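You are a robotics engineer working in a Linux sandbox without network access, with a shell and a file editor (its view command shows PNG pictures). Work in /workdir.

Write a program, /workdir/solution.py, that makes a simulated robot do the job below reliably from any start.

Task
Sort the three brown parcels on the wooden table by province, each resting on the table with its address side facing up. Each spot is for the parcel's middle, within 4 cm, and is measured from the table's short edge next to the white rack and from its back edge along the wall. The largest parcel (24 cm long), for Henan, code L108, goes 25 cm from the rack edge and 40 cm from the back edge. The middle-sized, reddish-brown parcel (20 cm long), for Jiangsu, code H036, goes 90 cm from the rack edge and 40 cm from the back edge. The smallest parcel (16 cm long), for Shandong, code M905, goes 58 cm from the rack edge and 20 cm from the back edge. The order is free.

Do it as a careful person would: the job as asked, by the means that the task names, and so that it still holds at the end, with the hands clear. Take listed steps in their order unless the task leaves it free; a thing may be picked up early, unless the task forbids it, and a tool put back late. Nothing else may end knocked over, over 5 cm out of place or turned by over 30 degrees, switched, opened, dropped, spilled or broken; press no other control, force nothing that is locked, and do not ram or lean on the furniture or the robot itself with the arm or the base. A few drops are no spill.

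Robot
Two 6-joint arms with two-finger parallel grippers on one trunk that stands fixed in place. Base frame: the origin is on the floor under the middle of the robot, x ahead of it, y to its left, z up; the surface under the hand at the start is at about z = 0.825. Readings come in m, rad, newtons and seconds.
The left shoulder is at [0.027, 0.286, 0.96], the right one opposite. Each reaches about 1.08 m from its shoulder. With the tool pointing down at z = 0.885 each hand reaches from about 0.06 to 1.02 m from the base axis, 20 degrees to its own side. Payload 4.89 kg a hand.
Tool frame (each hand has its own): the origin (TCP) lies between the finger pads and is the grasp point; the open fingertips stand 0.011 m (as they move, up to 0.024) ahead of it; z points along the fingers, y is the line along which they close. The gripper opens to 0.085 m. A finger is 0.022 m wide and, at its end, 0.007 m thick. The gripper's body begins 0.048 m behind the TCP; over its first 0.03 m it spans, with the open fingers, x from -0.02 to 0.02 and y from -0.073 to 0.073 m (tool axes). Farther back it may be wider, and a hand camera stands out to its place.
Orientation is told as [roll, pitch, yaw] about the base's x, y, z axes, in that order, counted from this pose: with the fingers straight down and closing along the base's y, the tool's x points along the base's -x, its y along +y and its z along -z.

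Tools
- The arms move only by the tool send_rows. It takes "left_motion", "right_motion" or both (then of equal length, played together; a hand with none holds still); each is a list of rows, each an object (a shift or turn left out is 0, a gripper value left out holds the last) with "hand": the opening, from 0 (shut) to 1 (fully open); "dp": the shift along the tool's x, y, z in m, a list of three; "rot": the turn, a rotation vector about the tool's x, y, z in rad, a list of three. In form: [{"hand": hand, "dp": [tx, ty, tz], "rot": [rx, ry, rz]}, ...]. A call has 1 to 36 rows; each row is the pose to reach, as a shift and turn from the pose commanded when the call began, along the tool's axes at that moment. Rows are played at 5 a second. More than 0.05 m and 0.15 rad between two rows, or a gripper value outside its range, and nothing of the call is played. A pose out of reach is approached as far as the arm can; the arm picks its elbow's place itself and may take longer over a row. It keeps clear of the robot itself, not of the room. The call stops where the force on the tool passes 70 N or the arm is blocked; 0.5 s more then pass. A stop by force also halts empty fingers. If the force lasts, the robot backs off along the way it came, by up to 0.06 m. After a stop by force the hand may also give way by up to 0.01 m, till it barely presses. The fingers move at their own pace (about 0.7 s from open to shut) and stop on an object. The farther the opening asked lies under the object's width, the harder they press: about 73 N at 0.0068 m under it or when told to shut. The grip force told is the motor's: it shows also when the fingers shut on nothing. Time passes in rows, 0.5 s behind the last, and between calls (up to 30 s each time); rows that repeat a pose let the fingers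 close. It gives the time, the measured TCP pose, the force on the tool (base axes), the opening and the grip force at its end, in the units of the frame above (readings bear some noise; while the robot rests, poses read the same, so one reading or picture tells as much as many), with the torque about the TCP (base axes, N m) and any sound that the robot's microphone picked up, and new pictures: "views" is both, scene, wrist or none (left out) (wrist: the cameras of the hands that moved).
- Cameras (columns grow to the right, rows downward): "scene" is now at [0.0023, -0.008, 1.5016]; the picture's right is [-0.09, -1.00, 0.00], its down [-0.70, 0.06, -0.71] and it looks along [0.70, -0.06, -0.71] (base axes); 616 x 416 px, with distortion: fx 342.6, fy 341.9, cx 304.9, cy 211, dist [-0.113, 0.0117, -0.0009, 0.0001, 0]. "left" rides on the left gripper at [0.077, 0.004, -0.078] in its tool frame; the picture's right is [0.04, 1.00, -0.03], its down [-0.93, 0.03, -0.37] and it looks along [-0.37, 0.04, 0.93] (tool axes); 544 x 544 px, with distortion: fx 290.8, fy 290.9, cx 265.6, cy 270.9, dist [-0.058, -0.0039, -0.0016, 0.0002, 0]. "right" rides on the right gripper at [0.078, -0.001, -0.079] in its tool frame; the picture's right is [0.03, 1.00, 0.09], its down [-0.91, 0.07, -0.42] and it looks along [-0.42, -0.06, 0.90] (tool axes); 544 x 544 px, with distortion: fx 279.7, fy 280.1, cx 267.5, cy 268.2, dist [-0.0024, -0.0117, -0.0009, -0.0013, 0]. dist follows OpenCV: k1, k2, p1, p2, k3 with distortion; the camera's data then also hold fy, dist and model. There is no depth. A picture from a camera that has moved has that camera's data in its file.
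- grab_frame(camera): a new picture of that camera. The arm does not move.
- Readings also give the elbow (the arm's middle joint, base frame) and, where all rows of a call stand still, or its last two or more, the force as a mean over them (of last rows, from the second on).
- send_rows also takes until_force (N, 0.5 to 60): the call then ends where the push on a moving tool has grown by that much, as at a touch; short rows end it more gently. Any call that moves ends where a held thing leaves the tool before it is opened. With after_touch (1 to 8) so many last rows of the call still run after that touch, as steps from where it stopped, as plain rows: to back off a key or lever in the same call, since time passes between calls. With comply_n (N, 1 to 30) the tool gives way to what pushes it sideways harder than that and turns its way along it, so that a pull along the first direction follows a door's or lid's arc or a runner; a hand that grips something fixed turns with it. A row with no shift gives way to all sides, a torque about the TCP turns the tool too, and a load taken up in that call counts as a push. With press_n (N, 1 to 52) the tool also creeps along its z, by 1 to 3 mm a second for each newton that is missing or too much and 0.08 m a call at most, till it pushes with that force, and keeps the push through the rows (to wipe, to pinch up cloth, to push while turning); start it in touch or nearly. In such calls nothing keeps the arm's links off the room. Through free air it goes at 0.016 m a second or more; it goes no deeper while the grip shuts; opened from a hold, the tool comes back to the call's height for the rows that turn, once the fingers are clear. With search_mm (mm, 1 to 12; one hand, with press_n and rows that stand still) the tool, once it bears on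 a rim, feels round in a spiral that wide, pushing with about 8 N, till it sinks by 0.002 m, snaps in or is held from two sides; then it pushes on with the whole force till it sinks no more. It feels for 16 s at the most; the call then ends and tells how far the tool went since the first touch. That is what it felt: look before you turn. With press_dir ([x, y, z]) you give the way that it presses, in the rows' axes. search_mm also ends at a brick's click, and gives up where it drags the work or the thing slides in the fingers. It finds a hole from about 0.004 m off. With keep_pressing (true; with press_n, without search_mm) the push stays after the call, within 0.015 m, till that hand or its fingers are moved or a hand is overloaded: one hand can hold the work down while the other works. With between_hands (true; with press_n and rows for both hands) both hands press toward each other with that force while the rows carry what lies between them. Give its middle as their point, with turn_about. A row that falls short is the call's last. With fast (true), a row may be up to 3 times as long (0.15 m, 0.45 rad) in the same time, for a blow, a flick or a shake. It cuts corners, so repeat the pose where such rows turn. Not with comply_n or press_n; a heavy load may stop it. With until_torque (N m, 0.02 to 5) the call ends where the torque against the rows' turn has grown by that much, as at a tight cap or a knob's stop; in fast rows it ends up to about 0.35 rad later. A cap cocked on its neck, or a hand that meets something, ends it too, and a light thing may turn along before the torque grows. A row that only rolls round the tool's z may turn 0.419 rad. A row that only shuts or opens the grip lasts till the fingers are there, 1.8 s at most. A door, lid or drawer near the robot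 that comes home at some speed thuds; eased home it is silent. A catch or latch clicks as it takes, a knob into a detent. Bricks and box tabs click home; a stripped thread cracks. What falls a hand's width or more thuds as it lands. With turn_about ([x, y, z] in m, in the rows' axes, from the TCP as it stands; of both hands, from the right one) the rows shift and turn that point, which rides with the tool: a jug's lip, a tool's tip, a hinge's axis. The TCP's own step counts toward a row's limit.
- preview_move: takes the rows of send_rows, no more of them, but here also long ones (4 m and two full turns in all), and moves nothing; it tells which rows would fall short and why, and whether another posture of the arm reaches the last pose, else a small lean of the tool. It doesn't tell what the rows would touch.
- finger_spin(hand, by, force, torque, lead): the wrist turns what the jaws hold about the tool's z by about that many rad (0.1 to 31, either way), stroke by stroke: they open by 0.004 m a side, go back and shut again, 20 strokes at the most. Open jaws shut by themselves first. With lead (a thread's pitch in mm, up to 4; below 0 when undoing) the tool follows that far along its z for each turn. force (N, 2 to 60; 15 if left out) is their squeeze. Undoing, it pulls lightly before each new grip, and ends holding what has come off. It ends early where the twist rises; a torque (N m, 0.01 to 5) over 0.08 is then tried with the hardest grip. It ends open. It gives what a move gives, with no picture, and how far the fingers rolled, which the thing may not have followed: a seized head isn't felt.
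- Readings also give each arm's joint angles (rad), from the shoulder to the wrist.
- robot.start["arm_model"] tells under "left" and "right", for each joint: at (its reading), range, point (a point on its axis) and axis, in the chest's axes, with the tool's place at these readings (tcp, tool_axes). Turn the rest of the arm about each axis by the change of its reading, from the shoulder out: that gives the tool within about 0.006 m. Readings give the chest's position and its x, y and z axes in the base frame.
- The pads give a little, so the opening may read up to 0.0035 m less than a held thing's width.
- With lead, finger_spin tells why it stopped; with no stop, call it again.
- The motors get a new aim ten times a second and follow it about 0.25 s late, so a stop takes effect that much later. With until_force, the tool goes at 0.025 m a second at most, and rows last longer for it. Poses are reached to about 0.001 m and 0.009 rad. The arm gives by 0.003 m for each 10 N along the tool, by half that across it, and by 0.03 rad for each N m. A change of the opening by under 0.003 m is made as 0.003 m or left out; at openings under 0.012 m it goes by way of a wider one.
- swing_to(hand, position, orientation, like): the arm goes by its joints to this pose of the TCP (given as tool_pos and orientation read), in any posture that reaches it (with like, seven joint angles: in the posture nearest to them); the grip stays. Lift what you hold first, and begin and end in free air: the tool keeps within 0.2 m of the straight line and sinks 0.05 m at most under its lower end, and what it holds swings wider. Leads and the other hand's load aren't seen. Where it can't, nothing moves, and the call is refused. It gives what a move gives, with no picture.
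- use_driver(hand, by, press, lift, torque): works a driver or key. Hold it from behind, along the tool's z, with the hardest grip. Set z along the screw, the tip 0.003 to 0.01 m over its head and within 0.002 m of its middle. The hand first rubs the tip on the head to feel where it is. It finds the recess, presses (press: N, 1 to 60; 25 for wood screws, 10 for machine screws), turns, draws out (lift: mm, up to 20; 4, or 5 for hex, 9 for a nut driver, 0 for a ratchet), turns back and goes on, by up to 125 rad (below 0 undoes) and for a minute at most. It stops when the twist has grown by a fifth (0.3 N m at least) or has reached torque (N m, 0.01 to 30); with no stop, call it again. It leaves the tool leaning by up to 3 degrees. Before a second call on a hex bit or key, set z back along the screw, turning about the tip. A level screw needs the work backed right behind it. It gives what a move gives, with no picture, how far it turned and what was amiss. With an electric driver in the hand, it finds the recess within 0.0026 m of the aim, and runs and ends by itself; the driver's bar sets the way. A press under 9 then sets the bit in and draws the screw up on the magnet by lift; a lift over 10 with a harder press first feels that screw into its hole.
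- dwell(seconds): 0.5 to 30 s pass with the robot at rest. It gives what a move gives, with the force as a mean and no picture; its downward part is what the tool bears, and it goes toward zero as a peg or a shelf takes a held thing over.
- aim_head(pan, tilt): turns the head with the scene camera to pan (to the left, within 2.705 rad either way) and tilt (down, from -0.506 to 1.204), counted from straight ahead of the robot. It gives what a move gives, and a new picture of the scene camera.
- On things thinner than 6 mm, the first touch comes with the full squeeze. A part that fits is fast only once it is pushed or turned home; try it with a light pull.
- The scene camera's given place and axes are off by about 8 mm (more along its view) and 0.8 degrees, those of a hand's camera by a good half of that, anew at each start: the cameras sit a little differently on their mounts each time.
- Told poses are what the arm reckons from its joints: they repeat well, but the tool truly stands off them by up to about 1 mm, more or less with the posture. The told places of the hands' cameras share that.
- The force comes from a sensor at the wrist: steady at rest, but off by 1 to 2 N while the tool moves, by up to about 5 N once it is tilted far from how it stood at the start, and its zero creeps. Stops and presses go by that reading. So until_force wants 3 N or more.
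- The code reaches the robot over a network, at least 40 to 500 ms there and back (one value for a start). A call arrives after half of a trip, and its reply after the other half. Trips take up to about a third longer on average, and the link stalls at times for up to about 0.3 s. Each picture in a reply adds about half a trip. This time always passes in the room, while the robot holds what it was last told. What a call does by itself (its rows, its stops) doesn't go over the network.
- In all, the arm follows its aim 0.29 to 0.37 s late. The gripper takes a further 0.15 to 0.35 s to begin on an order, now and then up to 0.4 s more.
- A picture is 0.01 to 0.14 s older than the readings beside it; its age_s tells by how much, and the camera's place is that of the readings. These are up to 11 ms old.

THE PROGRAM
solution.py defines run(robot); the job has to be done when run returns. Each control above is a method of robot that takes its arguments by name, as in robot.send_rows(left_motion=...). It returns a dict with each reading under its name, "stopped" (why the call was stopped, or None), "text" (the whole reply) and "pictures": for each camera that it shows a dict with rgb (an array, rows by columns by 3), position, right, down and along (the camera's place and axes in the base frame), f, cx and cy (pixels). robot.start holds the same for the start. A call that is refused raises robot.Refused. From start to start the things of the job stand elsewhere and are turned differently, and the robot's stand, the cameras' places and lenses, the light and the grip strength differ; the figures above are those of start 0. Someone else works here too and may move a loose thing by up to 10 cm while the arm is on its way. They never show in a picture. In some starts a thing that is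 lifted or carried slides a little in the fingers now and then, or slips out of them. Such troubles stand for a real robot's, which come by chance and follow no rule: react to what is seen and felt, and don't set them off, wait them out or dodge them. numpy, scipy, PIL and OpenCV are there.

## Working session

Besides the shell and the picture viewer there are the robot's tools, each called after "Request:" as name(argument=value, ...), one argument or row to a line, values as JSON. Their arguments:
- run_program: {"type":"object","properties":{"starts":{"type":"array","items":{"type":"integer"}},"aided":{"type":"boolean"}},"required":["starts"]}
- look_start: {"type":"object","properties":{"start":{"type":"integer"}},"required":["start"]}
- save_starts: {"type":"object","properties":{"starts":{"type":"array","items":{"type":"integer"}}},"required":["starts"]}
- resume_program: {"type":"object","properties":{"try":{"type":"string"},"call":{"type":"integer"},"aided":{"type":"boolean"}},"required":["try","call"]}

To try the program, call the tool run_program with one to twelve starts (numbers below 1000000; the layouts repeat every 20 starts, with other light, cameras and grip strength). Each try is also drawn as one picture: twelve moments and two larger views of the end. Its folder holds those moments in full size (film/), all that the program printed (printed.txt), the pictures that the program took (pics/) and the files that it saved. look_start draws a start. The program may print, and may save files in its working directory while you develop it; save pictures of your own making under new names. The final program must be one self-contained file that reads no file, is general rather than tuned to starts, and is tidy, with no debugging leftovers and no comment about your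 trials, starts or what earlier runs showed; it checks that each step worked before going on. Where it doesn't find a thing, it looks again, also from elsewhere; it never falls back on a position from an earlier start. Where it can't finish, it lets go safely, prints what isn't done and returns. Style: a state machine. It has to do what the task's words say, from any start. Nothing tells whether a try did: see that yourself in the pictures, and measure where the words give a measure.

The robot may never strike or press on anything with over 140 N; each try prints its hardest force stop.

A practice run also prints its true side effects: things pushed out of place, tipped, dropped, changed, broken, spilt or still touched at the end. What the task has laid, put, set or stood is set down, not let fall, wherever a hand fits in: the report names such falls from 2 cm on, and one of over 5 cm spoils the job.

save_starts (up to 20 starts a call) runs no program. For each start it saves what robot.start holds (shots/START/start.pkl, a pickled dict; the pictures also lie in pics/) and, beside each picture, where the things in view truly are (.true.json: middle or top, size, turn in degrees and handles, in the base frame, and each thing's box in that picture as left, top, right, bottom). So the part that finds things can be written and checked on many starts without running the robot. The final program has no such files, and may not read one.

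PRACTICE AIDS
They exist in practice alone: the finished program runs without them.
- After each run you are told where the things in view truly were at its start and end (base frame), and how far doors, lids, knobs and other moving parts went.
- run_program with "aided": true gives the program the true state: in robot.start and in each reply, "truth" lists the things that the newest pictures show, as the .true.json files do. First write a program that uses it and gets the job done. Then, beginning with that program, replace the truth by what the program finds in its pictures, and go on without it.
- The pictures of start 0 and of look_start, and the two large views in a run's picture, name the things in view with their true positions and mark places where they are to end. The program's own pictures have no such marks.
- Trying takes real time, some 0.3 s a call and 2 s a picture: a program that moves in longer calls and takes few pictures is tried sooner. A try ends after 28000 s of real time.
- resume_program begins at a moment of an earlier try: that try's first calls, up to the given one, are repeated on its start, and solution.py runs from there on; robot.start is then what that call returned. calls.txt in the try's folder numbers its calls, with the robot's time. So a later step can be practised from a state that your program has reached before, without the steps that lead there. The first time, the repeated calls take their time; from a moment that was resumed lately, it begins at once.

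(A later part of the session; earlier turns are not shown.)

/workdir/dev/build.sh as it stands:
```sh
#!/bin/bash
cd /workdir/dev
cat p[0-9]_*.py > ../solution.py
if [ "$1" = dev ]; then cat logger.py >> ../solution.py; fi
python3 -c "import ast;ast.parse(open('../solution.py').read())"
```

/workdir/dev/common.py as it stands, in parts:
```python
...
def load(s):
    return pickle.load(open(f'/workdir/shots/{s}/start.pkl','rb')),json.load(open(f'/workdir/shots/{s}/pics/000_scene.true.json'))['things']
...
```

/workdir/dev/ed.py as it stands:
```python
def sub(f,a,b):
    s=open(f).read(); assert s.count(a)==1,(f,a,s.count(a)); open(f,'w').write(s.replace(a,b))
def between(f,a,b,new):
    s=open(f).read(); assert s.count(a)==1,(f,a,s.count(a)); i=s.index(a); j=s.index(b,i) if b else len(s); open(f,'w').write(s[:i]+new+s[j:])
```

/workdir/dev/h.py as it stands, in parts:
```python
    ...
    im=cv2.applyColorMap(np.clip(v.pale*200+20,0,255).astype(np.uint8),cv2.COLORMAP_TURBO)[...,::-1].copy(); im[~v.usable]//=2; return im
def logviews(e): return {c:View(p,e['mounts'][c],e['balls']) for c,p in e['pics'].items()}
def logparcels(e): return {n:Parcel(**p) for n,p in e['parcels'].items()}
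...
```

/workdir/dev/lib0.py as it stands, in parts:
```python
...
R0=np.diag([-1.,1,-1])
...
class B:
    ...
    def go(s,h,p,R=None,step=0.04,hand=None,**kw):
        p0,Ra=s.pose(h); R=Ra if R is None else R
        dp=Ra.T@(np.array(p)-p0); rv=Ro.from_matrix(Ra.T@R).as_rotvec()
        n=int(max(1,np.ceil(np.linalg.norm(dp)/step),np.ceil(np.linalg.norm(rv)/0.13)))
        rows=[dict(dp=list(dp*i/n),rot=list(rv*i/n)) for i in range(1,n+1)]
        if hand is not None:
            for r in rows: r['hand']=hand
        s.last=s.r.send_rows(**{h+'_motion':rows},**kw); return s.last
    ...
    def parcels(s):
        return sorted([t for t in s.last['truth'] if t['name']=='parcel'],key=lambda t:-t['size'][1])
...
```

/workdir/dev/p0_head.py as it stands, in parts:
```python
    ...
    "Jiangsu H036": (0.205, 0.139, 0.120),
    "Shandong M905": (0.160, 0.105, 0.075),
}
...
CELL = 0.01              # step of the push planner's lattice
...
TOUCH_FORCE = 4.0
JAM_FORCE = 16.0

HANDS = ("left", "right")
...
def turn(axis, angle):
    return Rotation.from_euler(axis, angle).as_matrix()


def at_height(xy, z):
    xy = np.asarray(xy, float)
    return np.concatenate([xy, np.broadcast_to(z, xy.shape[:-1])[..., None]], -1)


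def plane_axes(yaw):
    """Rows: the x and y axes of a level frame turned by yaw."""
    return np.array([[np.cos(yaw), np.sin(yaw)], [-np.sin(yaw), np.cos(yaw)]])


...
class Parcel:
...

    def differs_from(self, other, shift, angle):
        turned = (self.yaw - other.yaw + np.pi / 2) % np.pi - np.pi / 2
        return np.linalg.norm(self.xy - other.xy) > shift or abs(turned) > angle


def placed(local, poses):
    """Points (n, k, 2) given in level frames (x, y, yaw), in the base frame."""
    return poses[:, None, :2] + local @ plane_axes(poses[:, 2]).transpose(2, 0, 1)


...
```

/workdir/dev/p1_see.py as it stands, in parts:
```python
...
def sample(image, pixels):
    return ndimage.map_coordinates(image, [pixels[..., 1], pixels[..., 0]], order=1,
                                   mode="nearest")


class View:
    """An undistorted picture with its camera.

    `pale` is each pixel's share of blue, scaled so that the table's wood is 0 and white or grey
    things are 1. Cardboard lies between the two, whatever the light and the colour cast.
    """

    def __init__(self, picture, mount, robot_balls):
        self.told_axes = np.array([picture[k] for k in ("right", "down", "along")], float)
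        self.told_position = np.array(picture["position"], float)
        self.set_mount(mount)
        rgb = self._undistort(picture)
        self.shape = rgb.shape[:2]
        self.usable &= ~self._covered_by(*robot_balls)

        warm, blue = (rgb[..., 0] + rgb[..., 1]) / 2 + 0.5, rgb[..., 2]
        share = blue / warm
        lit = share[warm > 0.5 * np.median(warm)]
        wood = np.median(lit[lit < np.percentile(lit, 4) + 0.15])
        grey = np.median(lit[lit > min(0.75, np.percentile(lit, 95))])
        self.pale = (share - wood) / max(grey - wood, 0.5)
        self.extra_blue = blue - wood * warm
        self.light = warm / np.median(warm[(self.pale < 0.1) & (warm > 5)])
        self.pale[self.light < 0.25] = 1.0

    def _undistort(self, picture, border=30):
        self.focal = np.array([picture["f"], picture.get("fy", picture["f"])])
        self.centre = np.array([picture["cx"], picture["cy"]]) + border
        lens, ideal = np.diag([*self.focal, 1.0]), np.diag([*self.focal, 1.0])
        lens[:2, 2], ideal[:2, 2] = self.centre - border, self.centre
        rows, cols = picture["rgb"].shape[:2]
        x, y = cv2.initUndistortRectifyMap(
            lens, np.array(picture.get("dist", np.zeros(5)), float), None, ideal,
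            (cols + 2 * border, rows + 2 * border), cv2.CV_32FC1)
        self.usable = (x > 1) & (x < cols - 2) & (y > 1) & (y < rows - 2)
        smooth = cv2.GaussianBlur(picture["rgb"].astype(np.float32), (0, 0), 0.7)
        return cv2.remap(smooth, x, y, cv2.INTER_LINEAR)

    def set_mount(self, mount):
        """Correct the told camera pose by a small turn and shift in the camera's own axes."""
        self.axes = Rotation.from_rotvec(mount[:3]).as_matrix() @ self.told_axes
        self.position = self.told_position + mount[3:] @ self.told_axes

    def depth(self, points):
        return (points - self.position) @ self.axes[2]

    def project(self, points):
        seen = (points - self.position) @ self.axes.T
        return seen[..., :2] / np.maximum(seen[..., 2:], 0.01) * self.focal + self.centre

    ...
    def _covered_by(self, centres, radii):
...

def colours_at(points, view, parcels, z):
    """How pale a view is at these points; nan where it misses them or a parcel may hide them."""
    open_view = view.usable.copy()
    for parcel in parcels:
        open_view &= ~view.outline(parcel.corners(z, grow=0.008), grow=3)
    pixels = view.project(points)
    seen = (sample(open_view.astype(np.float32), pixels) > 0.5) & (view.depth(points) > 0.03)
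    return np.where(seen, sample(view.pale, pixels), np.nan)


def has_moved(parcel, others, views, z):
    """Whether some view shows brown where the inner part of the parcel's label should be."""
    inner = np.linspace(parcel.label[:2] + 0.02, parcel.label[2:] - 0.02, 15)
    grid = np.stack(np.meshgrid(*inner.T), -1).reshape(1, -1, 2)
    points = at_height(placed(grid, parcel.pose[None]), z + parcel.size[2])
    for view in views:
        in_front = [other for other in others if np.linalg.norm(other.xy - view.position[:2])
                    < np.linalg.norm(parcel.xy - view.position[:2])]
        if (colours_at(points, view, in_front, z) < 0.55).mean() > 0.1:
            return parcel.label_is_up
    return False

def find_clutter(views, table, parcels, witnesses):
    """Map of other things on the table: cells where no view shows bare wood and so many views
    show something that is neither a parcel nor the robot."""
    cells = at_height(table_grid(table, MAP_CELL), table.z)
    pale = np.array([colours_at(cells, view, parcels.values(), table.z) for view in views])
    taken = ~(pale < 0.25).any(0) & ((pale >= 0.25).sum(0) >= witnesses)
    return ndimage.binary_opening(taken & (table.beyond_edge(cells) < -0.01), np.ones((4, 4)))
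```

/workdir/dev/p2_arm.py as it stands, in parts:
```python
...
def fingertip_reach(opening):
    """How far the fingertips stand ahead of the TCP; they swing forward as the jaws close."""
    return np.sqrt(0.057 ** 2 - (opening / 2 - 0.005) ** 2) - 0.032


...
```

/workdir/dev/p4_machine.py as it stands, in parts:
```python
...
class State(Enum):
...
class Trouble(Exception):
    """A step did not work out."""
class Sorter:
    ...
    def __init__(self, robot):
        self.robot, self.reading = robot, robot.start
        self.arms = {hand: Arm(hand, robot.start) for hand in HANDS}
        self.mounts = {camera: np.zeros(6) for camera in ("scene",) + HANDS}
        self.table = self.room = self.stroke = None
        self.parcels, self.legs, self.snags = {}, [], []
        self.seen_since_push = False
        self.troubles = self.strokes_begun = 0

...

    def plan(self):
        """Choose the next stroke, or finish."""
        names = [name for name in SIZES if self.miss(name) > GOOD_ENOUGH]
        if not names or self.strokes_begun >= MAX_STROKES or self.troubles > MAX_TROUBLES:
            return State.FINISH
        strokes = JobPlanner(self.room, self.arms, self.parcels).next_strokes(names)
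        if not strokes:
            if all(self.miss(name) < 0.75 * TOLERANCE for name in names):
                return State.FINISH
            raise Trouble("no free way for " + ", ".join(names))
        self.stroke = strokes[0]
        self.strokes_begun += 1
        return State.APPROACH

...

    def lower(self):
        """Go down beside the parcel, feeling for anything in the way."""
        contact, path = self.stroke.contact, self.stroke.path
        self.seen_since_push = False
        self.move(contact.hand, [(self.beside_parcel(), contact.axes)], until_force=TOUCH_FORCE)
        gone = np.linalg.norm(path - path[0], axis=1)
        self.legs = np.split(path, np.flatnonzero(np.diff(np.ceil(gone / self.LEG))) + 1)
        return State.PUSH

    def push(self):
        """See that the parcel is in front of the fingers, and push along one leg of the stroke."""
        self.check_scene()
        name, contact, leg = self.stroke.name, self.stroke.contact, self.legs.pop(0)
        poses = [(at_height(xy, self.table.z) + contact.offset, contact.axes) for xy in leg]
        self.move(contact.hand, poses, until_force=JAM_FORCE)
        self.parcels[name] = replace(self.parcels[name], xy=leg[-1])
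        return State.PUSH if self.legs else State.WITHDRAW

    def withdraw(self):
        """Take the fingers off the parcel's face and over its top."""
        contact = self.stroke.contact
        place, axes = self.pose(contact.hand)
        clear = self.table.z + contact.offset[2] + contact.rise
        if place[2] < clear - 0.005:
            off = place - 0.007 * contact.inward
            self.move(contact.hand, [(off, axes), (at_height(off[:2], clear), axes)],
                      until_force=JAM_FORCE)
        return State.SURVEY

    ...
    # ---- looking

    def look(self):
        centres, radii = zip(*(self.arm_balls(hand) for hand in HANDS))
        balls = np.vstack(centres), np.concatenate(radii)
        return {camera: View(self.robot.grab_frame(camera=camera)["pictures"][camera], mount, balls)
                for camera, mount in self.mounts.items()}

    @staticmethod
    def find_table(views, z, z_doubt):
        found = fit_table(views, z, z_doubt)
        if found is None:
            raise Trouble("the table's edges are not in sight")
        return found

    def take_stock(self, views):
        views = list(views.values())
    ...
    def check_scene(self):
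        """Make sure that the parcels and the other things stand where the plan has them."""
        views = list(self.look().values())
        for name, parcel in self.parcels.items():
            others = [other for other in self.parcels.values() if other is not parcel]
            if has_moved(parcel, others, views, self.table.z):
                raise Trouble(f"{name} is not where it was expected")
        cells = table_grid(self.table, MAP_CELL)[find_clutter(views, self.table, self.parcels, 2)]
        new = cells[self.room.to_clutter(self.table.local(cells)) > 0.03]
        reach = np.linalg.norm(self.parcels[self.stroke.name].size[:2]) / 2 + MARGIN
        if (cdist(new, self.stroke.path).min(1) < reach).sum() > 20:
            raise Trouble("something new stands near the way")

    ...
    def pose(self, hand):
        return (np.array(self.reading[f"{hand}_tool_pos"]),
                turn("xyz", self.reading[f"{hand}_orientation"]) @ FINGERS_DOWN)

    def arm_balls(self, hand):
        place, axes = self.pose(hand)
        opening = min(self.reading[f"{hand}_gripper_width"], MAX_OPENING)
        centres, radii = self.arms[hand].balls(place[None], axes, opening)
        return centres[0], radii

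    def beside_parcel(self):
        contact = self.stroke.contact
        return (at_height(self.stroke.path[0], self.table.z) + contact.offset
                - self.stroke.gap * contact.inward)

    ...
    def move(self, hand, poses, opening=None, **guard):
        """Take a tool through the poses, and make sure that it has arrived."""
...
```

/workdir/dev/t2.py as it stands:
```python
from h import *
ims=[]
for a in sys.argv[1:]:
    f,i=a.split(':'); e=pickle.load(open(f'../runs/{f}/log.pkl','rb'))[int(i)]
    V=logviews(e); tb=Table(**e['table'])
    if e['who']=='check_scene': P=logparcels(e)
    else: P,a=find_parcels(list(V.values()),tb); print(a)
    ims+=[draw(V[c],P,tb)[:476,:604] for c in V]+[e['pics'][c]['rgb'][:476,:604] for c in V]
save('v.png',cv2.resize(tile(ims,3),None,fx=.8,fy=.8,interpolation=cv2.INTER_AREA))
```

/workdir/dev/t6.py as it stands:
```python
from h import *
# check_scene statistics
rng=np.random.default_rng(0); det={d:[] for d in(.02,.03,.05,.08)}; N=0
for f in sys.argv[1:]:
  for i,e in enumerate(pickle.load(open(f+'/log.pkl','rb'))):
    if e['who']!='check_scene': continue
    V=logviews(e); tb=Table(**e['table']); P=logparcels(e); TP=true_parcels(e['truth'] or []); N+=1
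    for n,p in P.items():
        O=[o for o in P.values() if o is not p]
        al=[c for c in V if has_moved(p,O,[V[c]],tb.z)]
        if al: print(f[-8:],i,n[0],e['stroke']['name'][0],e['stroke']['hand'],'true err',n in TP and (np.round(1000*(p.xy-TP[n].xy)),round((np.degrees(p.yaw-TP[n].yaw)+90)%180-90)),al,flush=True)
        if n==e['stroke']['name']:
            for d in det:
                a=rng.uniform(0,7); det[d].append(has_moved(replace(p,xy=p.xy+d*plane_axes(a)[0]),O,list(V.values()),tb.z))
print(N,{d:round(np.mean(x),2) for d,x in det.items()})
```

```bash
cd /workdir/dev; python3 - <<'E'
from ed import *
sub('p0_head.py','JAM_FORCE = 16.0','JAM_FORCE = 14.0\nPUSH_FORCE = 24.0')
between('p0_head.py','    def differs_from(','def placed(','''    def hides(self, points, eye, z, grow=0.012):
        """Whether the lines from the eye to the points pass through or close by this parcel."""
        middle, axes = at_height(self.xy, z + self.size[2] / 2), turn("z", self.yaw)
        start, way, half = (eye - middle) @ axes, (points - eye) @ axes + 1e-9, self.size / 2 + grow
        near, far = np.sort([(-half - start) / way, (half - start) / way], axis=0)
        return np.maximum(near.max(-1), 0) < np.minimum(far.min(-1), 1)


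''')
f='p1_see.py'
between(f,'    `pale` is each','    def _undistort','''    `pale` is each pixel's share of blue, scaled so that the table's wood is 0 and white or grey
    things are 1. Cardboard lies between the two, whatever the light and the colour cast. A
    close-up shows too little to find that scale, and borrows the `tones` of a wider view.
    """

    def __init__(self, picture, mount, robot_balls, tones=None):
        self.told_axes = np.array([picture[k] for k in ("right", "down", "along")], float)
        self.told_position = np.array(picture["position"], float)
        self.set_mount(mount)
        rgb = self._undistort(picture)
        self.shape = rgb.shape[:2]
        self.usable &= ~self._covered_by(*robot_balls)

        warm, blue = (rgb[..., 0] + rgb[..., 1]) / 2 + 0.5, rgb[..., 2]
        self.tones = wood, grey, black = tones or self._find_tones(warm, blue / warm)
        self.pale = np.where(warm < black, 1.0, (blue / warm - wood) / (grey - wood))
        self.extra_blue = blue - wood * warm

    @staticmethod
    def _find_tones(warm, share):
        """The share of blue in wood and in grey things, and the brightness that counts as black."""
        lit = share[warm > 0.5 * np.median(warm)]
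        wood = np.median(lit[lit < np.percentile(lit, 4) + 0.15])
        grey = max(np.median(lit[lit >= min(0.75, np.percentile(lit, 95))]), wood + 0.5)
        return wood, grey, np.median(warm[(share < wood + 0.1 * (grey - wood)) & (warm > 5)]) / 4

''')
between(f,'def colours_at(','def find_clutter(','''def colours_at(points, view, parcels, z):
    """How pale a view is at these points; nan where it misses them or a parcel may hide them."""
    pixels = view.project(points)
    seen = (sample(view.usable.astype(np.float32), pixels) > 0.5) & (view.depth(points) > 0.03)
    for parcel in parcels:
        seen &= ~parcel.hides(points, view.position, z)
    return np.where(seen, sample(view.pale, pixels), np.nan)


def has_moved(parcel, others, views, z):
    """Whether some view shows brown where the inner part of the parcel's label should be."""
    inner = np.linspace(parcel.label[:2] + 0.02, parcel.label[2:] - 0.02, 15)
    grid = np.stack(np.meshgrid(*inner.T), -1).reshape(1, -1, 2)
    points = at_height(placed(grid, parcel.pose[None]), z + parcel.size[2])
    return parcel.label_is_up and any(
        (colours_at(points, view, others, z) < 0.55).mean() > 0.1 for view in views
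        if view.position[2] > z + parcel.size[2] + 0.06)


''')
f='p4_machine.py'
sub(f,'self.parcels, self.legs, self.snags = {}, [], []','self.parcels, self.tones, self.snags = {}, {}, []')
between(f,'    def lower(self):','    def withdraw','''    def lower(self):
        """Go down beside the parcel, feeling for anything in the way."""
        contact = self.stroke.contact
        self.seen_since_push = False
        self.move(contact.hand, [(self.beside_parcel(), contact.axes)], until_force=TOUCH_FORCE)
        return State.PUSH

    def push(self):
        """See that the parcel is in front of the fingers, and push along one leg of the stroke."""
        self.check_scene()
        name, contact, path = self.stroke.name, self.stroke.contact, self.stroke.path
        start = self.parcels[name].xy
        ahead = (path - start) @ contact.inward[:2]
        leg = at_height(path[(ahead >= 0) & (ahead < self.LEG)], self.table.z) + contact.offset
        stopped = self.play(contact.hand, [(place, contact.axes) for place in leg],
                            until_force=PUSH_FORCE)
        reached = (self.pose(contact.hand)[0] - contact.offset)[:2]
        self.parcels[name] = replace(self.parcels[name], xy=reached)
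        headway = (reached - start) @ contact.inward[:2]
        if headway > ahead[-1] - 0.004:
            return State.WITHDRAW
        if headway < CELL:
            self.snags.append(self.pose(contact.hand)[0][:2])
            raise Trouble(f"{name} does not slide on ({stopped})")
        return State.PUSH

''')
between(f,'    def look(self):','    @staticmethod','''    def look(self, close_up=False):
        centres, radii = zip(*(self.arm_balls(hand) for hand in HANDS))
        balls = np.vstack(centres), np.concatenate(radii)
        views = {camera: View(self.robot.grab_frame(camera=camera)["pictures"][camera], mount,
                              balls, self.tones[camera] if close_up else None)
                 for camera, mount in self.mounts.items()}
        self.tones = {camera: view.tones for camera, view in views.items()}
        return views

''')
sub(f,'views = list(self.look().values())','views = list(self.look(close_up=True).values())')
between('logger.py','    def look(self):','    def plan','''    def look(self,close_up=False):
        import sys
        centres, radii = zip(*(self.arm_balls(hand) for hand in HANDS))
        balls = np.vstack(centres), np.concatenate(radii)
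        pics={c:self.robot.grab_frame(camera=c)["pictures"][c] for c in self.mounts}
        V={c:View(pics[c],m,balls,self.tones[c] if close_up else None) for c,m in self.mounts.items()}
        self.tones={c:v.tones for c,v in V.items()}
        self.log.append(dict(who=sys._getframe(1).f_code.co_name,pics=pics,balls=balls,mounts=dict(self.mounts),truth=self.reading.get('truth'),time=self.reading['time'],tones=self.tones,
            table=self.table and vars(self.table),parcels={n:vars(p) for n,p in self.parcels.items()},stroke=self.stroke and dict(name=self.stroke.name,path=self.stroke.path,hand=self.stroke.contact.hand,contact=vars(self.stroke.contact))))
        return V
    def play(self,hand,poses,opening=None,**g):
        r=super().play(hand,poses,opening,**g)
        if r and self.stroke: print('[stop',self.reading[hand+'_ft_force'],end='] ')
        return r and r[:60]
''')
sub('h.py',"View(p,e['mounts'][c],e['balls'])","View(p,e['mounts'][c],e['balls'],e['tones'][c] if e['who']=='check_scene' and 'tones' in e else None)")
sub('t6.py',"    if e['who']!='check_scene': continue\n","    if e['who']!='check_scene': last={c:v.tones for c,v in logviews(e).items()}; continue\n    e['tones']=last\n")
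E
python3 t6.py ../runs/011_start0 ../runs/011_start17 > a.txt & python3 t6.py ../runs/011_start6 ../runs/011_start13 > b.txt; wait; cat a.txt b.txt; ./build.sh dev; df -h /workdir | tail -1; du -sh ../runs
```

```text
1_start0 54 S J left true err (array([-12.,  -1.]), 1) ['left']
1_start0 55 S J left true err (array([-12.,  -1.]), 1) ['left']
1_start0 56 S J left true err (array([-12.,  -1.]), 1) ['left']
78 {0.02: np.float64(0.05), 0.03: np.float64(0.32), 0.05: np.float64(0.78), 0.08: np.float64(0.85)}
1_start6 3 H S right true err (array([-565.,  990.]), 45) ['scene']
1_start6 4 H S right true err (array([-565.,  990.]), 45) ['scene']
67 {0.02: np.float64(0.06), 0.03: np.float64(0.27), 0.05: np.float64(0.7), 0.08: np.float64(0.79)}
/dev/vda        252G  2.5G   79G   4% /
1.1G	../runs
```

```bash
cd /workdir/dev; python3 - <<'E'
from h import *
e=pickle.load(open('../runs/011_start0/log.pkl','rb'))[55]; v=logviews(e)['left']; p=logparcels(e)['Shandong M905']
print(v.project(at_height(p.xy,0.83)),v.shape,v.usable[0].sum(),v.usable[:,0].sum(),v.usable[-1].sum(),v.usable[:,-1].sum())
from ed import *
sub('p1_see.py','''        self.usable = (x > 1) & (x < cols - 2) & (y > 1) & (y < rows - 2)
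''','''        self.usable = ndimage.binary_erosion((x > 0) & (x < cols - 1) & (y > 0) & (y < rows - 1))
''')
E
python3 t6.py ../runs/011_start0; ./build.sh dev
```

```text
[-894.52807343  104.64293665] (604, 604) 148 72 0 103
51 {0.02: np.float64(0.06), 0.03: np.float64(0.33), 0.05: np.float64(0.75), 0.08: np.float64(0.84)}
```

Request:
run_program(
  starts=[13,1,2,3,4,5],
  aided=true,
)

```text
start 13: the program ran to its end; ended at 614 s after 220 calls; force stops 0; side effects: none; picture: runs/013_start13/film.png
truly, at the start (base frame, m): parcel middle [0.85, -0.384, 0.819], turned 100.0 degrees; wooden table top [0.682, 0.001, 0.762], turned -94.0 degrees; parcel middle [0.963, 0.205, 0.823], turned -5.0 degrees; parcel middle [0.741, -0.052, 0.8], turned -48.0 degrees
truly, at the end (base frame, m): parcel middle [0.611, -0.348, 0.819], turned 82.0 degrees; wooden table top [0.682, 0.001, 0.762], turned -94.0 degrees; parcel middle [0.952, 0.36, 0.823], turned -6.0 degrees; parcel middle [0.83, -0.024, 0.8], turned -43.0 degrees
  t35 est H(0,-4,-5) J(1,3,0) S(-2,4,2) -> H r len6 tilt12 gap20 APPROACH: Henan L108 is not where it was expected
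  t68 est H(1,-2,-5) J(2,2,0) S(-3,2,2) -> H r len6 tilt0 gap20 end H(-9,-1,0) F2
  t135 est H(1,-5,-5) J(1,2,0) S(-3,2,2) -> H r len3 tilt12 gap20 end H(-6,-1,-1) F3
  t180 est H(-3,-2,-7) J(1,2,0) S(-3,2,2) -> H r len6 tilt0 gap20 end H(-15,1,-1) F1
  t223 est H(-2,-4,-3) J(2,2,0) S(-3,2,2) -> H r len22 tilt24 gap10 end H(-1,-2,0) F5
  t279 est H(-2,-4,-5) J(1,2,0) S(-3,2,2) -> J l len15 tilt20 gap20 end J(-24,1,1) F2
  t343 est H(-2,-4,-5) J(0,19,-1) S(-3,2,2) -> S r len8 tilt0 gap20 end S(-1,1,0) F1
  t383 est H(-3,-4,-5) J(1,20,-1) S(-4,2,2) -> S r len4 tilt0 gap20 end S(-1,-2,0) F1
  t421 est H(-2,-4,-5) J(1,19,-1) S(-3,1,2) PLAN: no free way for Jiangsu H036
  t435 est H(-3,1,-4) J(-1,5,0) S(-3,3,2) PLAN: no free way for Jiangsu H036
  t447 est H(-2,0,-5) J(0,4,0) S(-3,2,2) PLAN: no free way for Jiangsu H036
  t459 est H(-2,-4,-5) J(2,19,-1) S(-3,1,2) PLAN: no free way for Jiangsu H036
  t473 est H(-3,1,-3) J(0,4,0) S(-3,3,2) PLAN: no free way for Jiangsu H036
  t485 est H(-2,0,-5) J(2,3,-1) S(-2,2,2) PLAN: no free way for Jiangsu H036
  t497 est H(-2,-4,-5) J(3,19,-1) S(-3,1,2) PLAN: no free way for Jiangsu H036
  t512 est H(-3,1,-3) J(-1,4,0) S(-2,3,2) PLAN: no free way for Jiangsu H036
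  t526 est H(-2,0,-5) J(2,2,-1) S(-3,2,2) PLAN: no free way for Jiangsu H036
  t539 est H(-2,-3,-5) J(4,20,-1) S(-3,1,2) PLAN: no free way for Jiangsu H036
  t552 est H(-3,1,-3) J(-1,5,0) S(-3,3,2) PLAN: no free way for Jiangsu H036
  t565 est H(-2,0,-5) J(0,3,-1) S(-2,2,2) PLAN: no free way for Jiangsu H036
  t576 est H(-2,-4,-5) J(3,19,-1) S(-3,1,2) PLAN: no free way for Jiangsu H036
  t590 est H(-3,1,-3) J(0,4,0) S(-3,3,2) PLAN: no free way for Jiangsu H036
  t602 est H(-2,0,-5) J(0,4,-1) S(-3,2,2) PLAN: no free way for Jiangsu H036
  t613 est H(-2,-4,-5) J(2,19,-1) S(-3,1,2) PLAN: no free way for Jiangsu H036
Henan L108: address up, 0.6 cm from its spot
NOT DONE: Jiangsu H036 is 31.7 cm from its spot
Shandong M905: address up, 0.8 cm from its spot

start 1: the program ran to its end; ended at 473 s after 159 calls; force stops 0; side effects: none; picture: runs/013_start1/film.png
truly, at the start (base frame, m): parcel middle [0.856, -0.352, 0.805], turned 149.0 degrees; wooden table top [0.673, -0.079, 0.749], turned -94.0 degrees; parcel middle [0.782, 0.092, 0.809], turned 66.0 degrees; parcel middle [0.417, -0.062, 0.786], turned 12.0 degrees; kitchen roll middle [0.76, -0.59, 0.864], turned -10.0 degrees; pen pot middle [0.644, 0.453, 0.798], turned -179.0 degrees
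truly, at the end (base frame, m): parcel middle [0.6, -0.417, 0.805], turned 145.0 degrees; wooden table top [0.673, -0.079, 0.749], turned -94.0 degrees; parcel middle [0.644, 0.223, 0.809], turned 66.0 degrees; parcel middle [0.826, -0.108, 0.786], turned 18.0 degrees
  t36 est H(1,0,-3) J(-1,2,0) S(-4,-2,2) -> H r len17 tilt12 gap20 APPROACH: Henan L108 is not where it was expected
  t101 est H(1,0,-1) J(0,1,0) S(-2,-2,2) -> J l len18 tilt12 gap20 end J(11,26,0) F2
  t159 est H(0,0,-1) J(-2,2,-1) S(-3,-2,2) -> H r len14 tilt15 gap10 end H(-1,-2,0) F3
  t215 est H(-1,0,-1) J(-2,2,-1) S(-3,-2,2) -> H r len27 tilt0 gap20 end H(3,-2,0) F1
  t292 est H(1,-2,-4) J(-2,2,-1) S(-3,-2,2) -> J l len2 tilt0 gap20 end J(-3,1,0) F1
  t343 est H(0,-2,-4) J(-2,1,0) S(-3,-2,2) -> S r len12 tilt0 gap20 end S(-5,-1,0) F1
  t381 est H(0,-2,-4) J(-1,2,0) S(-2,-1,1) -> S r len38 tilt0 gap20 end S(5,-20,0) F1
  t436 est H(0,-2,-4) J(-1,1,0) S(-1,1,2) -> S r len2 tilt0 gap20 end S(-3,-1,0) F1
  t471 est H(0,-3,-4) J(-1,2,0) S(-2,0,2) 
Henan L108: address up, 0.7 cm from its spot
Jiangsu H036: address up, 0.4 cm from its spot
Shandong M905: address up, 0.3 cm from its spot

start 2: the program ran to its end; ended at 334 s after 139 calls; force stops 0; side effects: none; picture: runs/013_start2/film.png
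truly, at the start (base frame, m): parcel middle [0.771, 0.09, 0.806], turned -97.0 degrees; wooden table top [0.636, 0.076, 0.75], turned -87.0 degrees; parcel middle [0.779, 0.488, 0.81], turned 8.0 degrees; parcel middle [0.484, 0.166, 0.788], turned 21.0 degrees; pen pot middle [0.892, -0.308, 0.799], turned 22.0 degrees
truly, at the end (base frame, m): parcel middle [0.606, -0.277, 0.806], turned -100.0 degrees; wooden table top [0.636, 0.076, 0.75], turned -87.0 degrees; parcel middle [0.566, 0.371, 0.81], turned 8.0 degrees; parcel middle [0.782, 0.069, 0.788], turned 25.0 degrees
  t44 est H(-2,-2,-3) J(0,3,0) S(-2,-1,1) -> H r len40 tilt15 gap20 end H(-38,7,-3) F5
  t110 est H(-2,-3,-5) J(0,2,0) S(-2,-1,2) -> S l len21 tilt0 gap20 end S(-2,0,0) F2
  t166 est H(-2,-3,-5) J(0,2,0) S(-3,0,1) -> J l len9 tilt0 gap20 end J(-3,0,0) F6
  t211 est H(-3,-3,-4) J(0,2,-1) S(-3,0,1) -> J l len22 tilt0 gap20 end J(0,3,0) F7
  t262 est H(-2,-3,-5) J(-1,2,0) S(-3,0,1) -> S r len24 tilt0 gap20 end S(3,-4,0) F1
  t307 est H(-3,-2,-3) J(-1,2,0) S(-3,-1,2) -> H r len2 tilt24 gap20 end H(-2,-5,0) F9
  t334 est H(-2,-2,-4) J(-1,2,0) S(-4,-1,2) 
Henan L108: address up, 0.4 cm from its spot
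Jiangsu H036: address up, 0.4 cm from its spot
Shandong M905: address up, 0.8 cm from its spot

start 3: the program ran to its end; ended at 306 s after 132 calls; force stops 0; side effects: none; picture: runs/013_start3/film.png
truly, at the start (base frame, m): parcel middle [0.829, -0.388, 0.818], turned 127.0 degrees; wooden table top [0.675, 0.05, 0.762], turned -88.0 degrees; parcel middle [0.828, 0.465, 0.822], turned -86.0 degrees; parcel middle [0.731, -0.028, 0.799], turned -35.0 degrees; roll of bin bags middle [0.938, 0.266, 0.857], turned 102.0 degrees
truly, at the end (base frame, m): parcel middle [0.631, -0.293, 0.818], turned 121.0 degrees; wooden table top [0.675, 0.05, 0.762], turned -88.0 degrees; parcel middle [0.619, 0.362, 0.822], turned -84.0 degrees; parcel middle [0.826, 0.044, 0.799], turned -31.0 degrees
truly, parts that move: wide carton left flap turns from 0 (shut) to 170 (open) degrees: 97 at the start, 97 to 97 on the way, 97 at the end
  t35 est H(0,-3,-2) J(2,-3,0) S(-1,-4,2) -> J l len6 tilt0 gap20 end J(-7,0,0) F4
  t79 est H(0,-4,-3) J(2,-3,1) S(-1,-3,2) -> J l len21 tilt15 gap10 [stop [-0.7, -0.4, 1.6]] end J(0,-10,0) F7
  t140 est H(0,-3,-3) J(0,-4,-1) S(-1,-4,1) -> S r len11 tilt0 gap20 end S(0,0,0) F2
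  t179 est H(1,-4,-3) J(0,-3,0) S(-2,-3,2) -> H r len19 tilt26 gap20 [stop [-0.1, -0.1, -1.8]] [stop [-0.2, -0.1, -1.7]] [stop [-0.1, -0.1, -1.5]] end H(0,3,0) F12
  t232 est H(1,-3,-3) J(0,-3,0) S(-2,-3,2) -> H r len11 tilt0 gap20 end H(3,-6,0) F5
  t272 est H(3,-3,-4) J(0,-3,0) S(-3,-3,2) -> S r len4 tilt0 gap20 end S(0,0,0) F3
  t305 est H(3,-3,-4) J(0,-3,0) S(-2,-3,2) 
Henan L108: address up, 0.3 cm from its spot
Jiangsu H036: address up, 0.4 cm from its spot
Shandong M905: address up, 0.1 cm from its spot

start 4: the program ran to its end; ended at 330 s after 118 calls; force stops 0; side effects: none; picture: runs/013_start4/film.png
truly, at the start (base frame, m): parcel middle [0.877, -0.198, 0.801], turned -50.0 degrees; wooden table top [0.667, 0.097, 0.745], turned -83.0 degrees; parcel middle [0.774, 0.612, 0.805], turned -89.0 degrees; parcel middle [0.729, 0.114, 0.782], turned -89.0 degrees; kitchen roll middle [0.903, 0.335, 0.86], turned 107.0 degrees
truly, at the end (base frame, m): parcel middle [0.662, -0.252, 0.801], turned -53.0 degrees; wooden table top [0.667, 0.097, 0.745], turned -83.0 degrees; parcel middle [0.593, 0.39, 0.805], turned -89.0 degrees; parcel middle [0.826, 0.106, 0.782], turned -88.0 degrees
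  t36 est H(7,-4,-1) J(5,-2,-1) S(6,-1,1) -> H r len9 tilt10 gap20 end H(0,0,0) F1
  t88 est H(6,-5,-1) J(4,-1,-1) S(5,-2,1) -> H r len20 tilt15 gap10 end H(5,-8,0) F4
  t142 est H(8,-3,-3) J(5,-2,-1) S(6,-1,1) -> J l len19 tilt12 gap20 APPROACH: Jiangsu H036 is not where it was expected
  t199 est H(9,-3,-2) J(7,0,0) S(6,-1,1) -> J l len9 tilt0 gap20 end J(0,-4,0) F2
  t241 est H(8,-3,-2) J(5,-1,0) S(7,-1,1) -> J l len22 tilt0 gap20 end J(-1,0,0) F1
  t292 est H(8,-3,-2) J(7,-3,0) S(6,-2,1) -> S r len9 tilt0 gap20 end S(0,-11,0) F0
  t328 est H(9,-3,-2) J(8,-3,0) S(7,-1,0) 
Henan L108: address up, 0.3 cm from its spot
Jiangsu H036: address up, 0.9 cm from its spot
Shandong M905: address up, 1.1 cm from its spot

start 5: the program ran to its end; ended at 541 s after 203 calls; force stops 0; side effects: none; picture: runs/013_start5/film.png
truly, at the start (base frame, m): parcel middle [0.901, -0.23, 0.805], turned 167.0 degrees; wooden table top [0.672, 0.04, 0.749], turned -88.0 degrees; parcel middle [0.867, 0.39, 0.809], turned -33.0 degrees; parcel middle [0.59, 0.04, 0.786], turned 117.0 degrees; pen pot middle [0.805, 0.188, 0.798], turned -166.0 degrees; kitchen roll middle [0.45, 0.514, 0.864], turned 68.0 degrees; roll of bin bags middle [0.708, 0.582, 0.844], turned -113.0 degrees
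truly, at the end (base frame, m): parcel middle [0.634, -0.304, 0.805], turned 159.0 degrees; wooden table top [0.672, 0.04, 0.749], turned -88.0 degrees; parcel middle [0.618, 0.343, 0.809], turned -42.0 degrees; parcel middle [0.823, 0.029, 0.786], turned 120.0 degrees
  t48 est H(2,-1,-4) J(0,-7,-1) S(0,-3,1) -> J l len3 tilt23 gap10 end J(-7,3,2) F7
  t97 est H(2,-1,-4) J(0,-6,-1) S(0,-3,1) -> J l len3 tilt20 gap20 end J(-6,2,2) F6
  t153 est H(2,-2,-3) J(0,-5,0) S(0,-3,2) -> J l len8 tilt20 gap10 end J(-9,-12,1) F2
  t202 est H(3,-1,-4) J(1,-6,0) S(1,-2,1) -> J l len25 tilt0 gap20 end J(-17,16,0) F3
  t257 est H(2,-1,-4) J(1,-7,0) S(1,-3,1) -> J l len4 tilt12 gap20 end J(0,1,0) F7
  t304 est H(3,-1,-4) J(0,-8,0) S(0,-3,1) -> S r len12 tilt0 gap20 end S(0,0,0) F0
  t343 est H(3,-2,-4) J(0,-8,0) S(-1,0,0) -> S r len20 tilt0 gap20 end S(0,1,0) F1
  t384 est H(3,-1,-4) J(1,-8,0) S(-366,493,39) -> H r len13 tilt23 gap20 end H(-2,1,-1) F6
  t423 est H(4,0,-4) J(1,-8,0) S(-366,492,39) -> H r len22 tilt0 gap10 end H(-5,-15,0) F5
  t468 est H(3,0,-5) J(0,-8,0) S(-366,492,39) PLAN: no free way for Shandong M905
  t478 est H(6,0,-4) J(0,-8,0) S(-362,491,40) -> H r len1 tilt0 gap20 end H(7,0,-3) F5
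  t527 est H(5,0,-4) J(0,-8,0) S(-363,491,40) PLAN: no free way for Shandong M905
  t540 est H(1,2,-3) J(3,-6,0) S(-2,0,1) 
Henan L108: address up, 0.8 cm from its spot
Jiangsu H036: address up, 0.6 cm from its spot
Shandong M905: address up, 0.6 cm from its spot
```

```bash
cd /workdir/dev; python3 - <<'E'
import pickle
print([(i,e['time']) for i,e in enumerate(pickle.load(open('../runs/013_start5/log.pkl','rb'))) if e['who']=='survey'])
print([(i,e['time']) for i,e in enumerate(pickle.load(open('../runs/013_start13/log.pkl','rb'))) if e['who']=='survey'])
E
python3 t2.py 013_start5:-2 013_start13:-1
```

```text
[(2, 47.9), (5, 96.7), (8, 153.2), (11, 201.5), (15, 257.2), (18, 303.6), (21, 343.0), (25, 384.4), (28, 423.2), (32, 467.8), (33, 478.1), (36, 527.0), (37, 540.0)]
[(2, 34.6), (4, 68.1), (7, 135.0), (10, 179.7), (13, 223.0), (17, 279.4), (20, 343.1), (23, 382.6), (26, 421.1), (27, 434.8), (28, 447.1), (29, 458.6), (30, 472.6), (31, 485.1), (32, 497.1), (33, 512.2), (34, 525.8), (35, 538.7), (36, 552.5), (37, 564.8), (38, 576.5), (39, 589.7), (40, 601.6), (41, 612.9)]
{'Henan L108': np.float64(0.7791524299294357), 'Jiangsu H036': np.float64(0.7507282751882403), 'Shandong M905': np.float64(0.553759132191484)}
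{'Henan L108': np.float64(0.5838535126284569), 'Jiangsu H036': np.float64(0.36278748448687065), 'Shandong M905': np.float64(0.7921091459326548)}
```

View /workdir/dev/v.png

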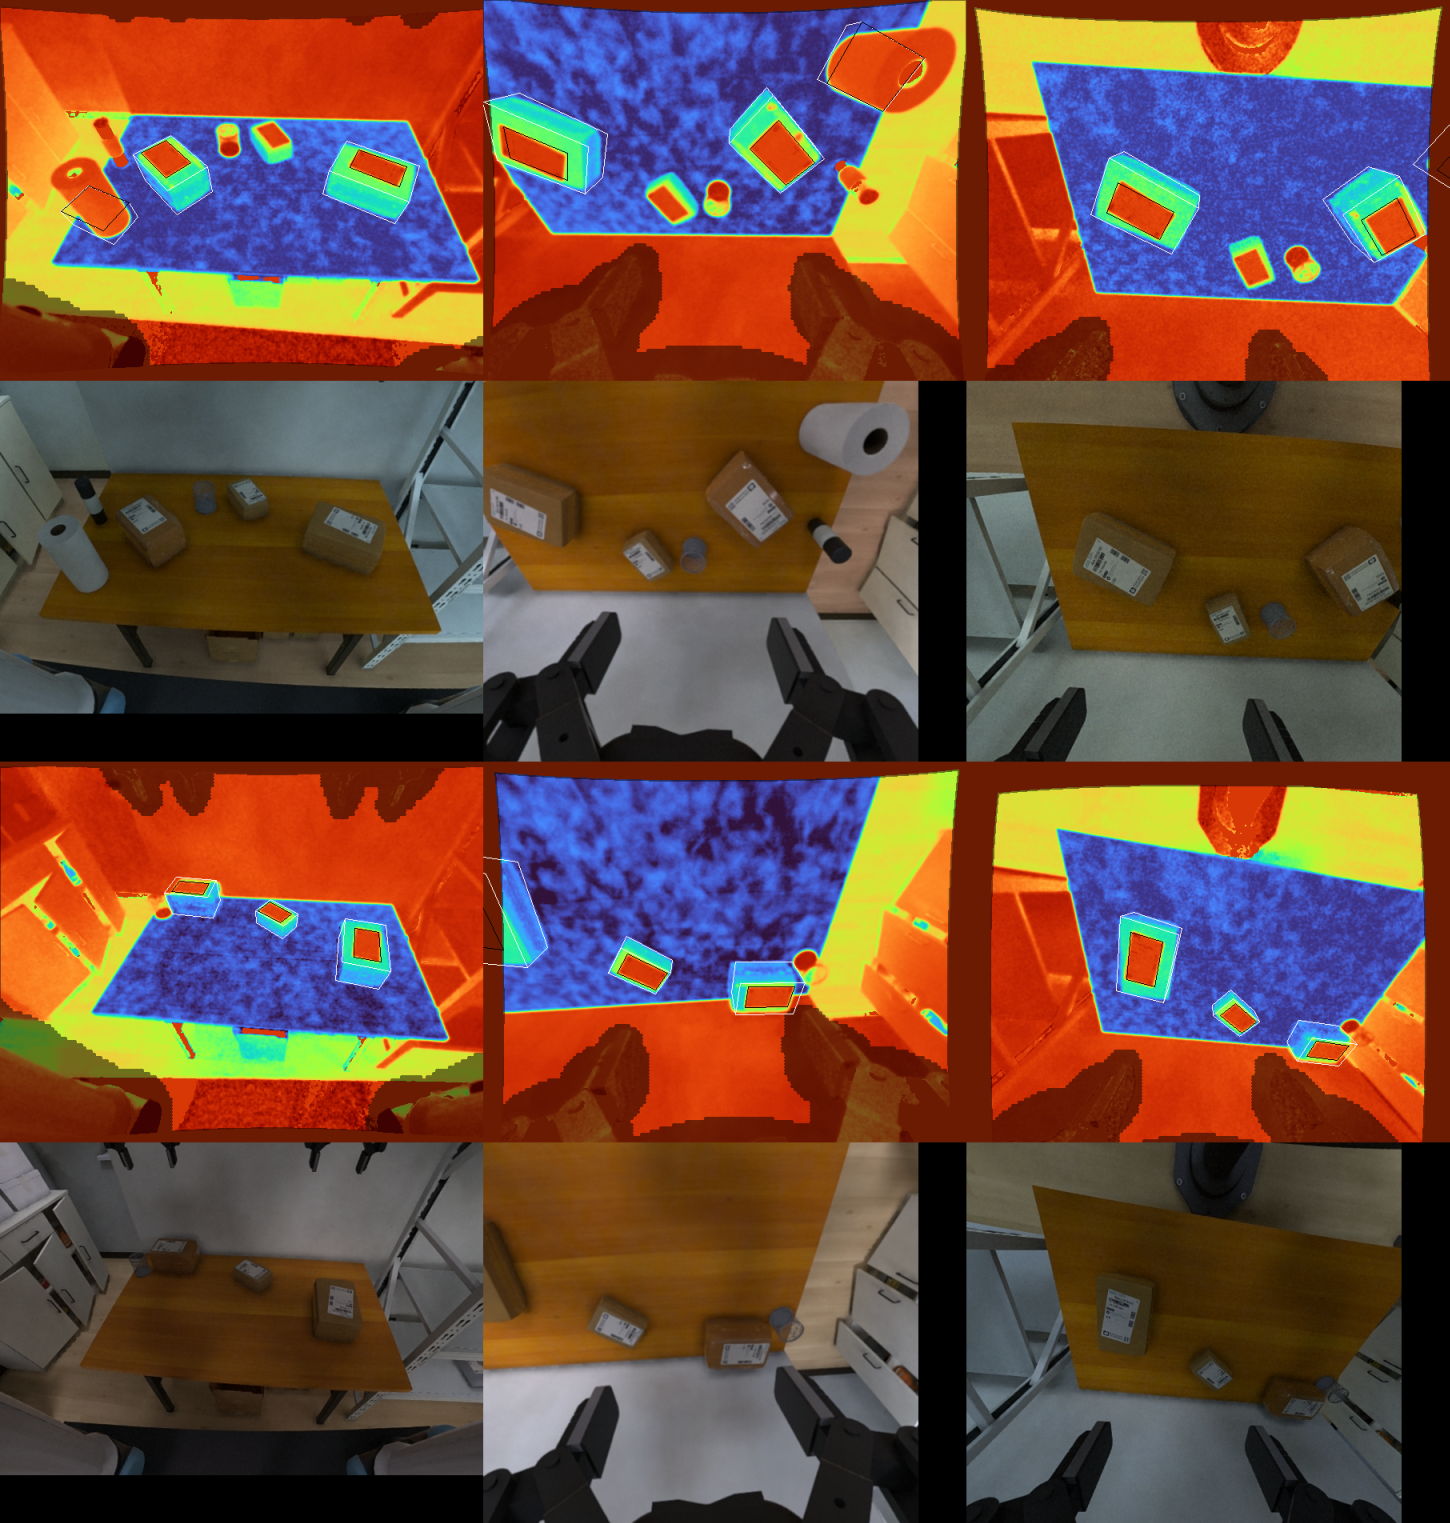

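```bash
cd /workdir && cat dev/p0_head.py dev/p2_arm.py dev/lib0.py > solution.py && cat >> solution.py <<'E'

def run(robot):
    b=B(robot)
    def arc(i,h,want,R,L,slant=0):
        t=b.parcels()[i]; size=np.array(t['size'])[[1,0,2]]; yaw=np.radians(t['yaw']+90); c=np.array(t['centre'][:2]); z0=t['foot_top_z'][0]
        k=max(range(4),key=lambda k:plane_axes(yaw+k*np.pi/2)[0]@want); a0=yaw+k*np.pi/2; hd=size[k%2]/2; hw=size[1-k%2]/2
        op=min(.085,2*hw-.045); flip=0 if np.cos(a0)>0 else np.pi
        def P(s,gap=0):
            a=a0+s/R; q=c+np.array([R*np.sin(s/R),R*(1-np.cos(s/R))+slant*s])@plane_axes(a0)
            return at_height(q-(hd+.011+gap)*plane_axes(a)[0],z0+size[2]-.025+fingertip_reach(op)),turn('z',a+flip)@R0,q,a
        p,Q,_,_=P(0,.02); b.go(h,at_height(p[:2],z0+.2),Q,hand=op/.085); b.go(h,p,Q,until_force=5)
        out=''
        for s0 in np.arange(0,L-.001,.06):
            p0,Ra=b.pose(h); rows=[dict(dp=list(Ra.T@(P(s)[0]-p0)),rot=list(Ro.from_matrix(Ra.T@P(s)[1]).as_rotvec())) for s in np.linspace(s0,s0+.06,13)]
            for _ in range(1): b.last=robot.send_rows(**{h+'_motion':rows},until_force=24)
            t=b.parcels()[i]; _,_,q,a=P(s0+.06)
            out+=' (%d,%d,%d F%.0f%s)'%(*(1000*plane_axes(a)@(np.array(t['centre'][:2])-q)),(t['yaw']+90+90*k-np.degrees(a)+90)%180-90,np.linalg.norm(b.last[h+'_ft_force']),'!' if b.last['stopped'] else '')
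        print(i,'end' if k%2==0 else 'side','R',R,'slant',slant,out)
        p,Q=b.pose(h); p=p-at_height(.01*plane_axes(a)[0],0); b.go(h,p,Q); b.go(h,p,Q); b.go(h,at_height(p[:2],z0+.2),Q)
    arc(0,'right',[-1,0],0.2,.12); arc(0,'right',[1,0],0.35,.18); arc(0,'right',[-1,-1],0.25,.12)
    arc(1,'left',[-1,0],0.2,.12); arc(1,'left',[0,1],-0.35,.18); arc(1,'left',[1,0],0.15,.12); arc(1,'left',[0,-1],1000,.12,.25)
    arc(2,'right',[1,0],0.15,.12); arc(2,'right',[0,1],0.15,.12)
E
```

```text
(no output)
```

Request:
run_program(
  starts=[18,38,58],
  aided=true,
)

```text
start 18: the program ran to its end; ended at 189 s after 65 calls; force stops 0; side effects: none; picture: runs/014_start18/film.png
truly, at the start (base frame, m): parcel middle [0.701, -0.417, 0.801], turned -151.0 degrees; wooden table top [0.677, -0.055, 0.745], turned -96.0 degrees; parcel middle [0.693, 0.134, 0.805], turned -67.0 degrees; parcel middle [0.612, -0.164, 0.782], turned -92.0 degrees
truly, at the end (base frame, m): parcel middle [0.763, -0.64, 0.801], turned -83.0 degrees; wooden table top [0.677, -0.055, 0.745], turned -96.0 degrees; parcel middle [0.792, 0.128, 0.805], turned -39.0 degrees; parcel middle [0.593, -0.06, 0.782], turned -16.0 degrees; pen pot middle [0.929, 0.377, 0.794], turned 58.0 degrees
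0 side R 0.2 slant 0  (3,-5,-5 F2) (7,-16,-10 F2)
0 end R 0.35 slant 0  (0,0,0 F2) (1,0,-1 F2) (1,-1,-2 F3)
0 side R 0.25 slant 0  (1,-2,-1 F2) (-47,1,-10 F6!)
1 end R 0.2 slant 0  (3,-4,-3 F2) (5,-11,-7 F1)
1 end R -0.35 slant 0  (0,-2,0 F2) (-1,-5,0 F2) (0,-7,0 F1)
1 end R 0.15 slant 0  (6,-8,-7 F2) (10,-25,-15 F1)
1 end R 1000 slant 0.25  (0,-4,0 F1) (0,-7,0 F2)
2 end R 0.15 slant 0  (-13,20,-4 F5) (-16,14,-11 F4)
2 side R 0.15 slant 0  (3,-1,-2 F1) (3,-2,-3 F0)

start 38: the program ran to its end; ended at 185 s after 65 calls; force stops 0; side effects: pen pot was pushed out of place; picture: runs/014_start38/film.png
truly, at the start (base frame, m): parcel middle [0.701, -0.417, 0.801], turned -151.0 degrees; wooden table top [0.677, -0.055, 0.745], turned -96.0 degrees; parcel middle [0.693, 0.134, 0.805], turned -67.0 degrees; parcel middle [0.612, -0.164, 0.782], turned -92.0 degrees
truly, at the end (base frame, m): parcel middle [0.762, -0.642, 0.801], turned -85.0 degrees; wooden table top [0.677, -0.055, 0.745], turned -96.0 degrees; parcel middle [0.776, 0.136, 0.805], turned -39.0 degrees; parcel middle [0.637, -0.05, 0.782], turned -17.0 degrees; pen pot middle [0.846, 0.262, 0.794], turned 63.0 degrees
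0 side R 0.2 slant 0  (4,-5,-6 F1) (8,-15,-11 F2)
0 end R 0.35 slant 0  (2,0,-1 F2) (2,0,-2 F3) (3,-2,-3 F2)
0 side R 0.25 slant 0  (2,-1,-2 F1) (-51,4,-10 F6!)
1 end R 0.2 slant 0  (3,-3,-4 F1) (7,-10,-8 F1)
1 end R -0.35 slant 0  (0,0,0 F2) (0,0,0 F2) (0,-1,0 F2)
1 end R 0.15 slant 0  (6,-9,-8 F1) (10,-25,-16 F1)
1 end R 1000 slant 0.25  (2,-12,0 F1) (2,-20,1 F1)
2 end R 0.15 slant 0  (3,-2,-6 F2) (8,-10,-12 F1)
2 side R 0.15 slant 0  (3,-1,-2 F0) (3,-4,-3 F1)

start 58: the program ran to its end; ended at 171 s after 65 calls; force stops 0; side effects: pen pot was pushed out of place; picture: runs/014_start58/film.png
truly, at the start (base frame, m): parcel middle [0.701, -0.417, 0.801], turned -151.0 degrees; wooden table top [0.677, -0.055, 0.745], turned -96.0 degrees; parcel middle [0.693, 0.134, 0.805], turned -67.0 degrees; parcel middle [0.612, -0.164, 0.782], turned -92.0 degrees
truly, at the end (base frame, m): parcel middle [0.748, -0.641, 0.801], turned -83.0 degrees; wooden table top [0.677, -0.055, 0.745], turned -96.0 degrees; parcel middle [0.776, 0.157, 0.805], turned -35.0 degrees; parcel middle [0.632, -0.051, 0.782], turned -10.0 degrees; pen pot middle [0.904, 0.242, 0.794], turned 10.0 degrees
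0 side R 0.2 slant 0  (2,-9,-5 F3) (7,-22,-10 F3)
0 end R 0.35 slant 0  (-1,-4,0 F3) (0,-8,0 F4) (0,-13,0 F6)
0 side R 0.25 slant 0  (0,-8,-3 F4) (-57,-6,-12 F4!)
1 end R 0.2 slant 0  (0,-5,-2 F2) (3,-13,-4 F2)
1 end R -0.35 slant 0  (0,3,0 F2) (0,5,0 F2) (0,9,0 F4)
1 end R 0.15 slant 0  (4,-11,-5 F1) (7,-28,-12 F1)
1 end R 1000 slant 0.25  (0,-10,-2 F4) (1,-21,-2 F4)
2 end R 0.15 slant 0  (1,-6,-3 F2) (3,-10,-7 F2)
2 side R 0.15 slant 0  (0,-9,0 F1) (1,-16,-1 F2)
```

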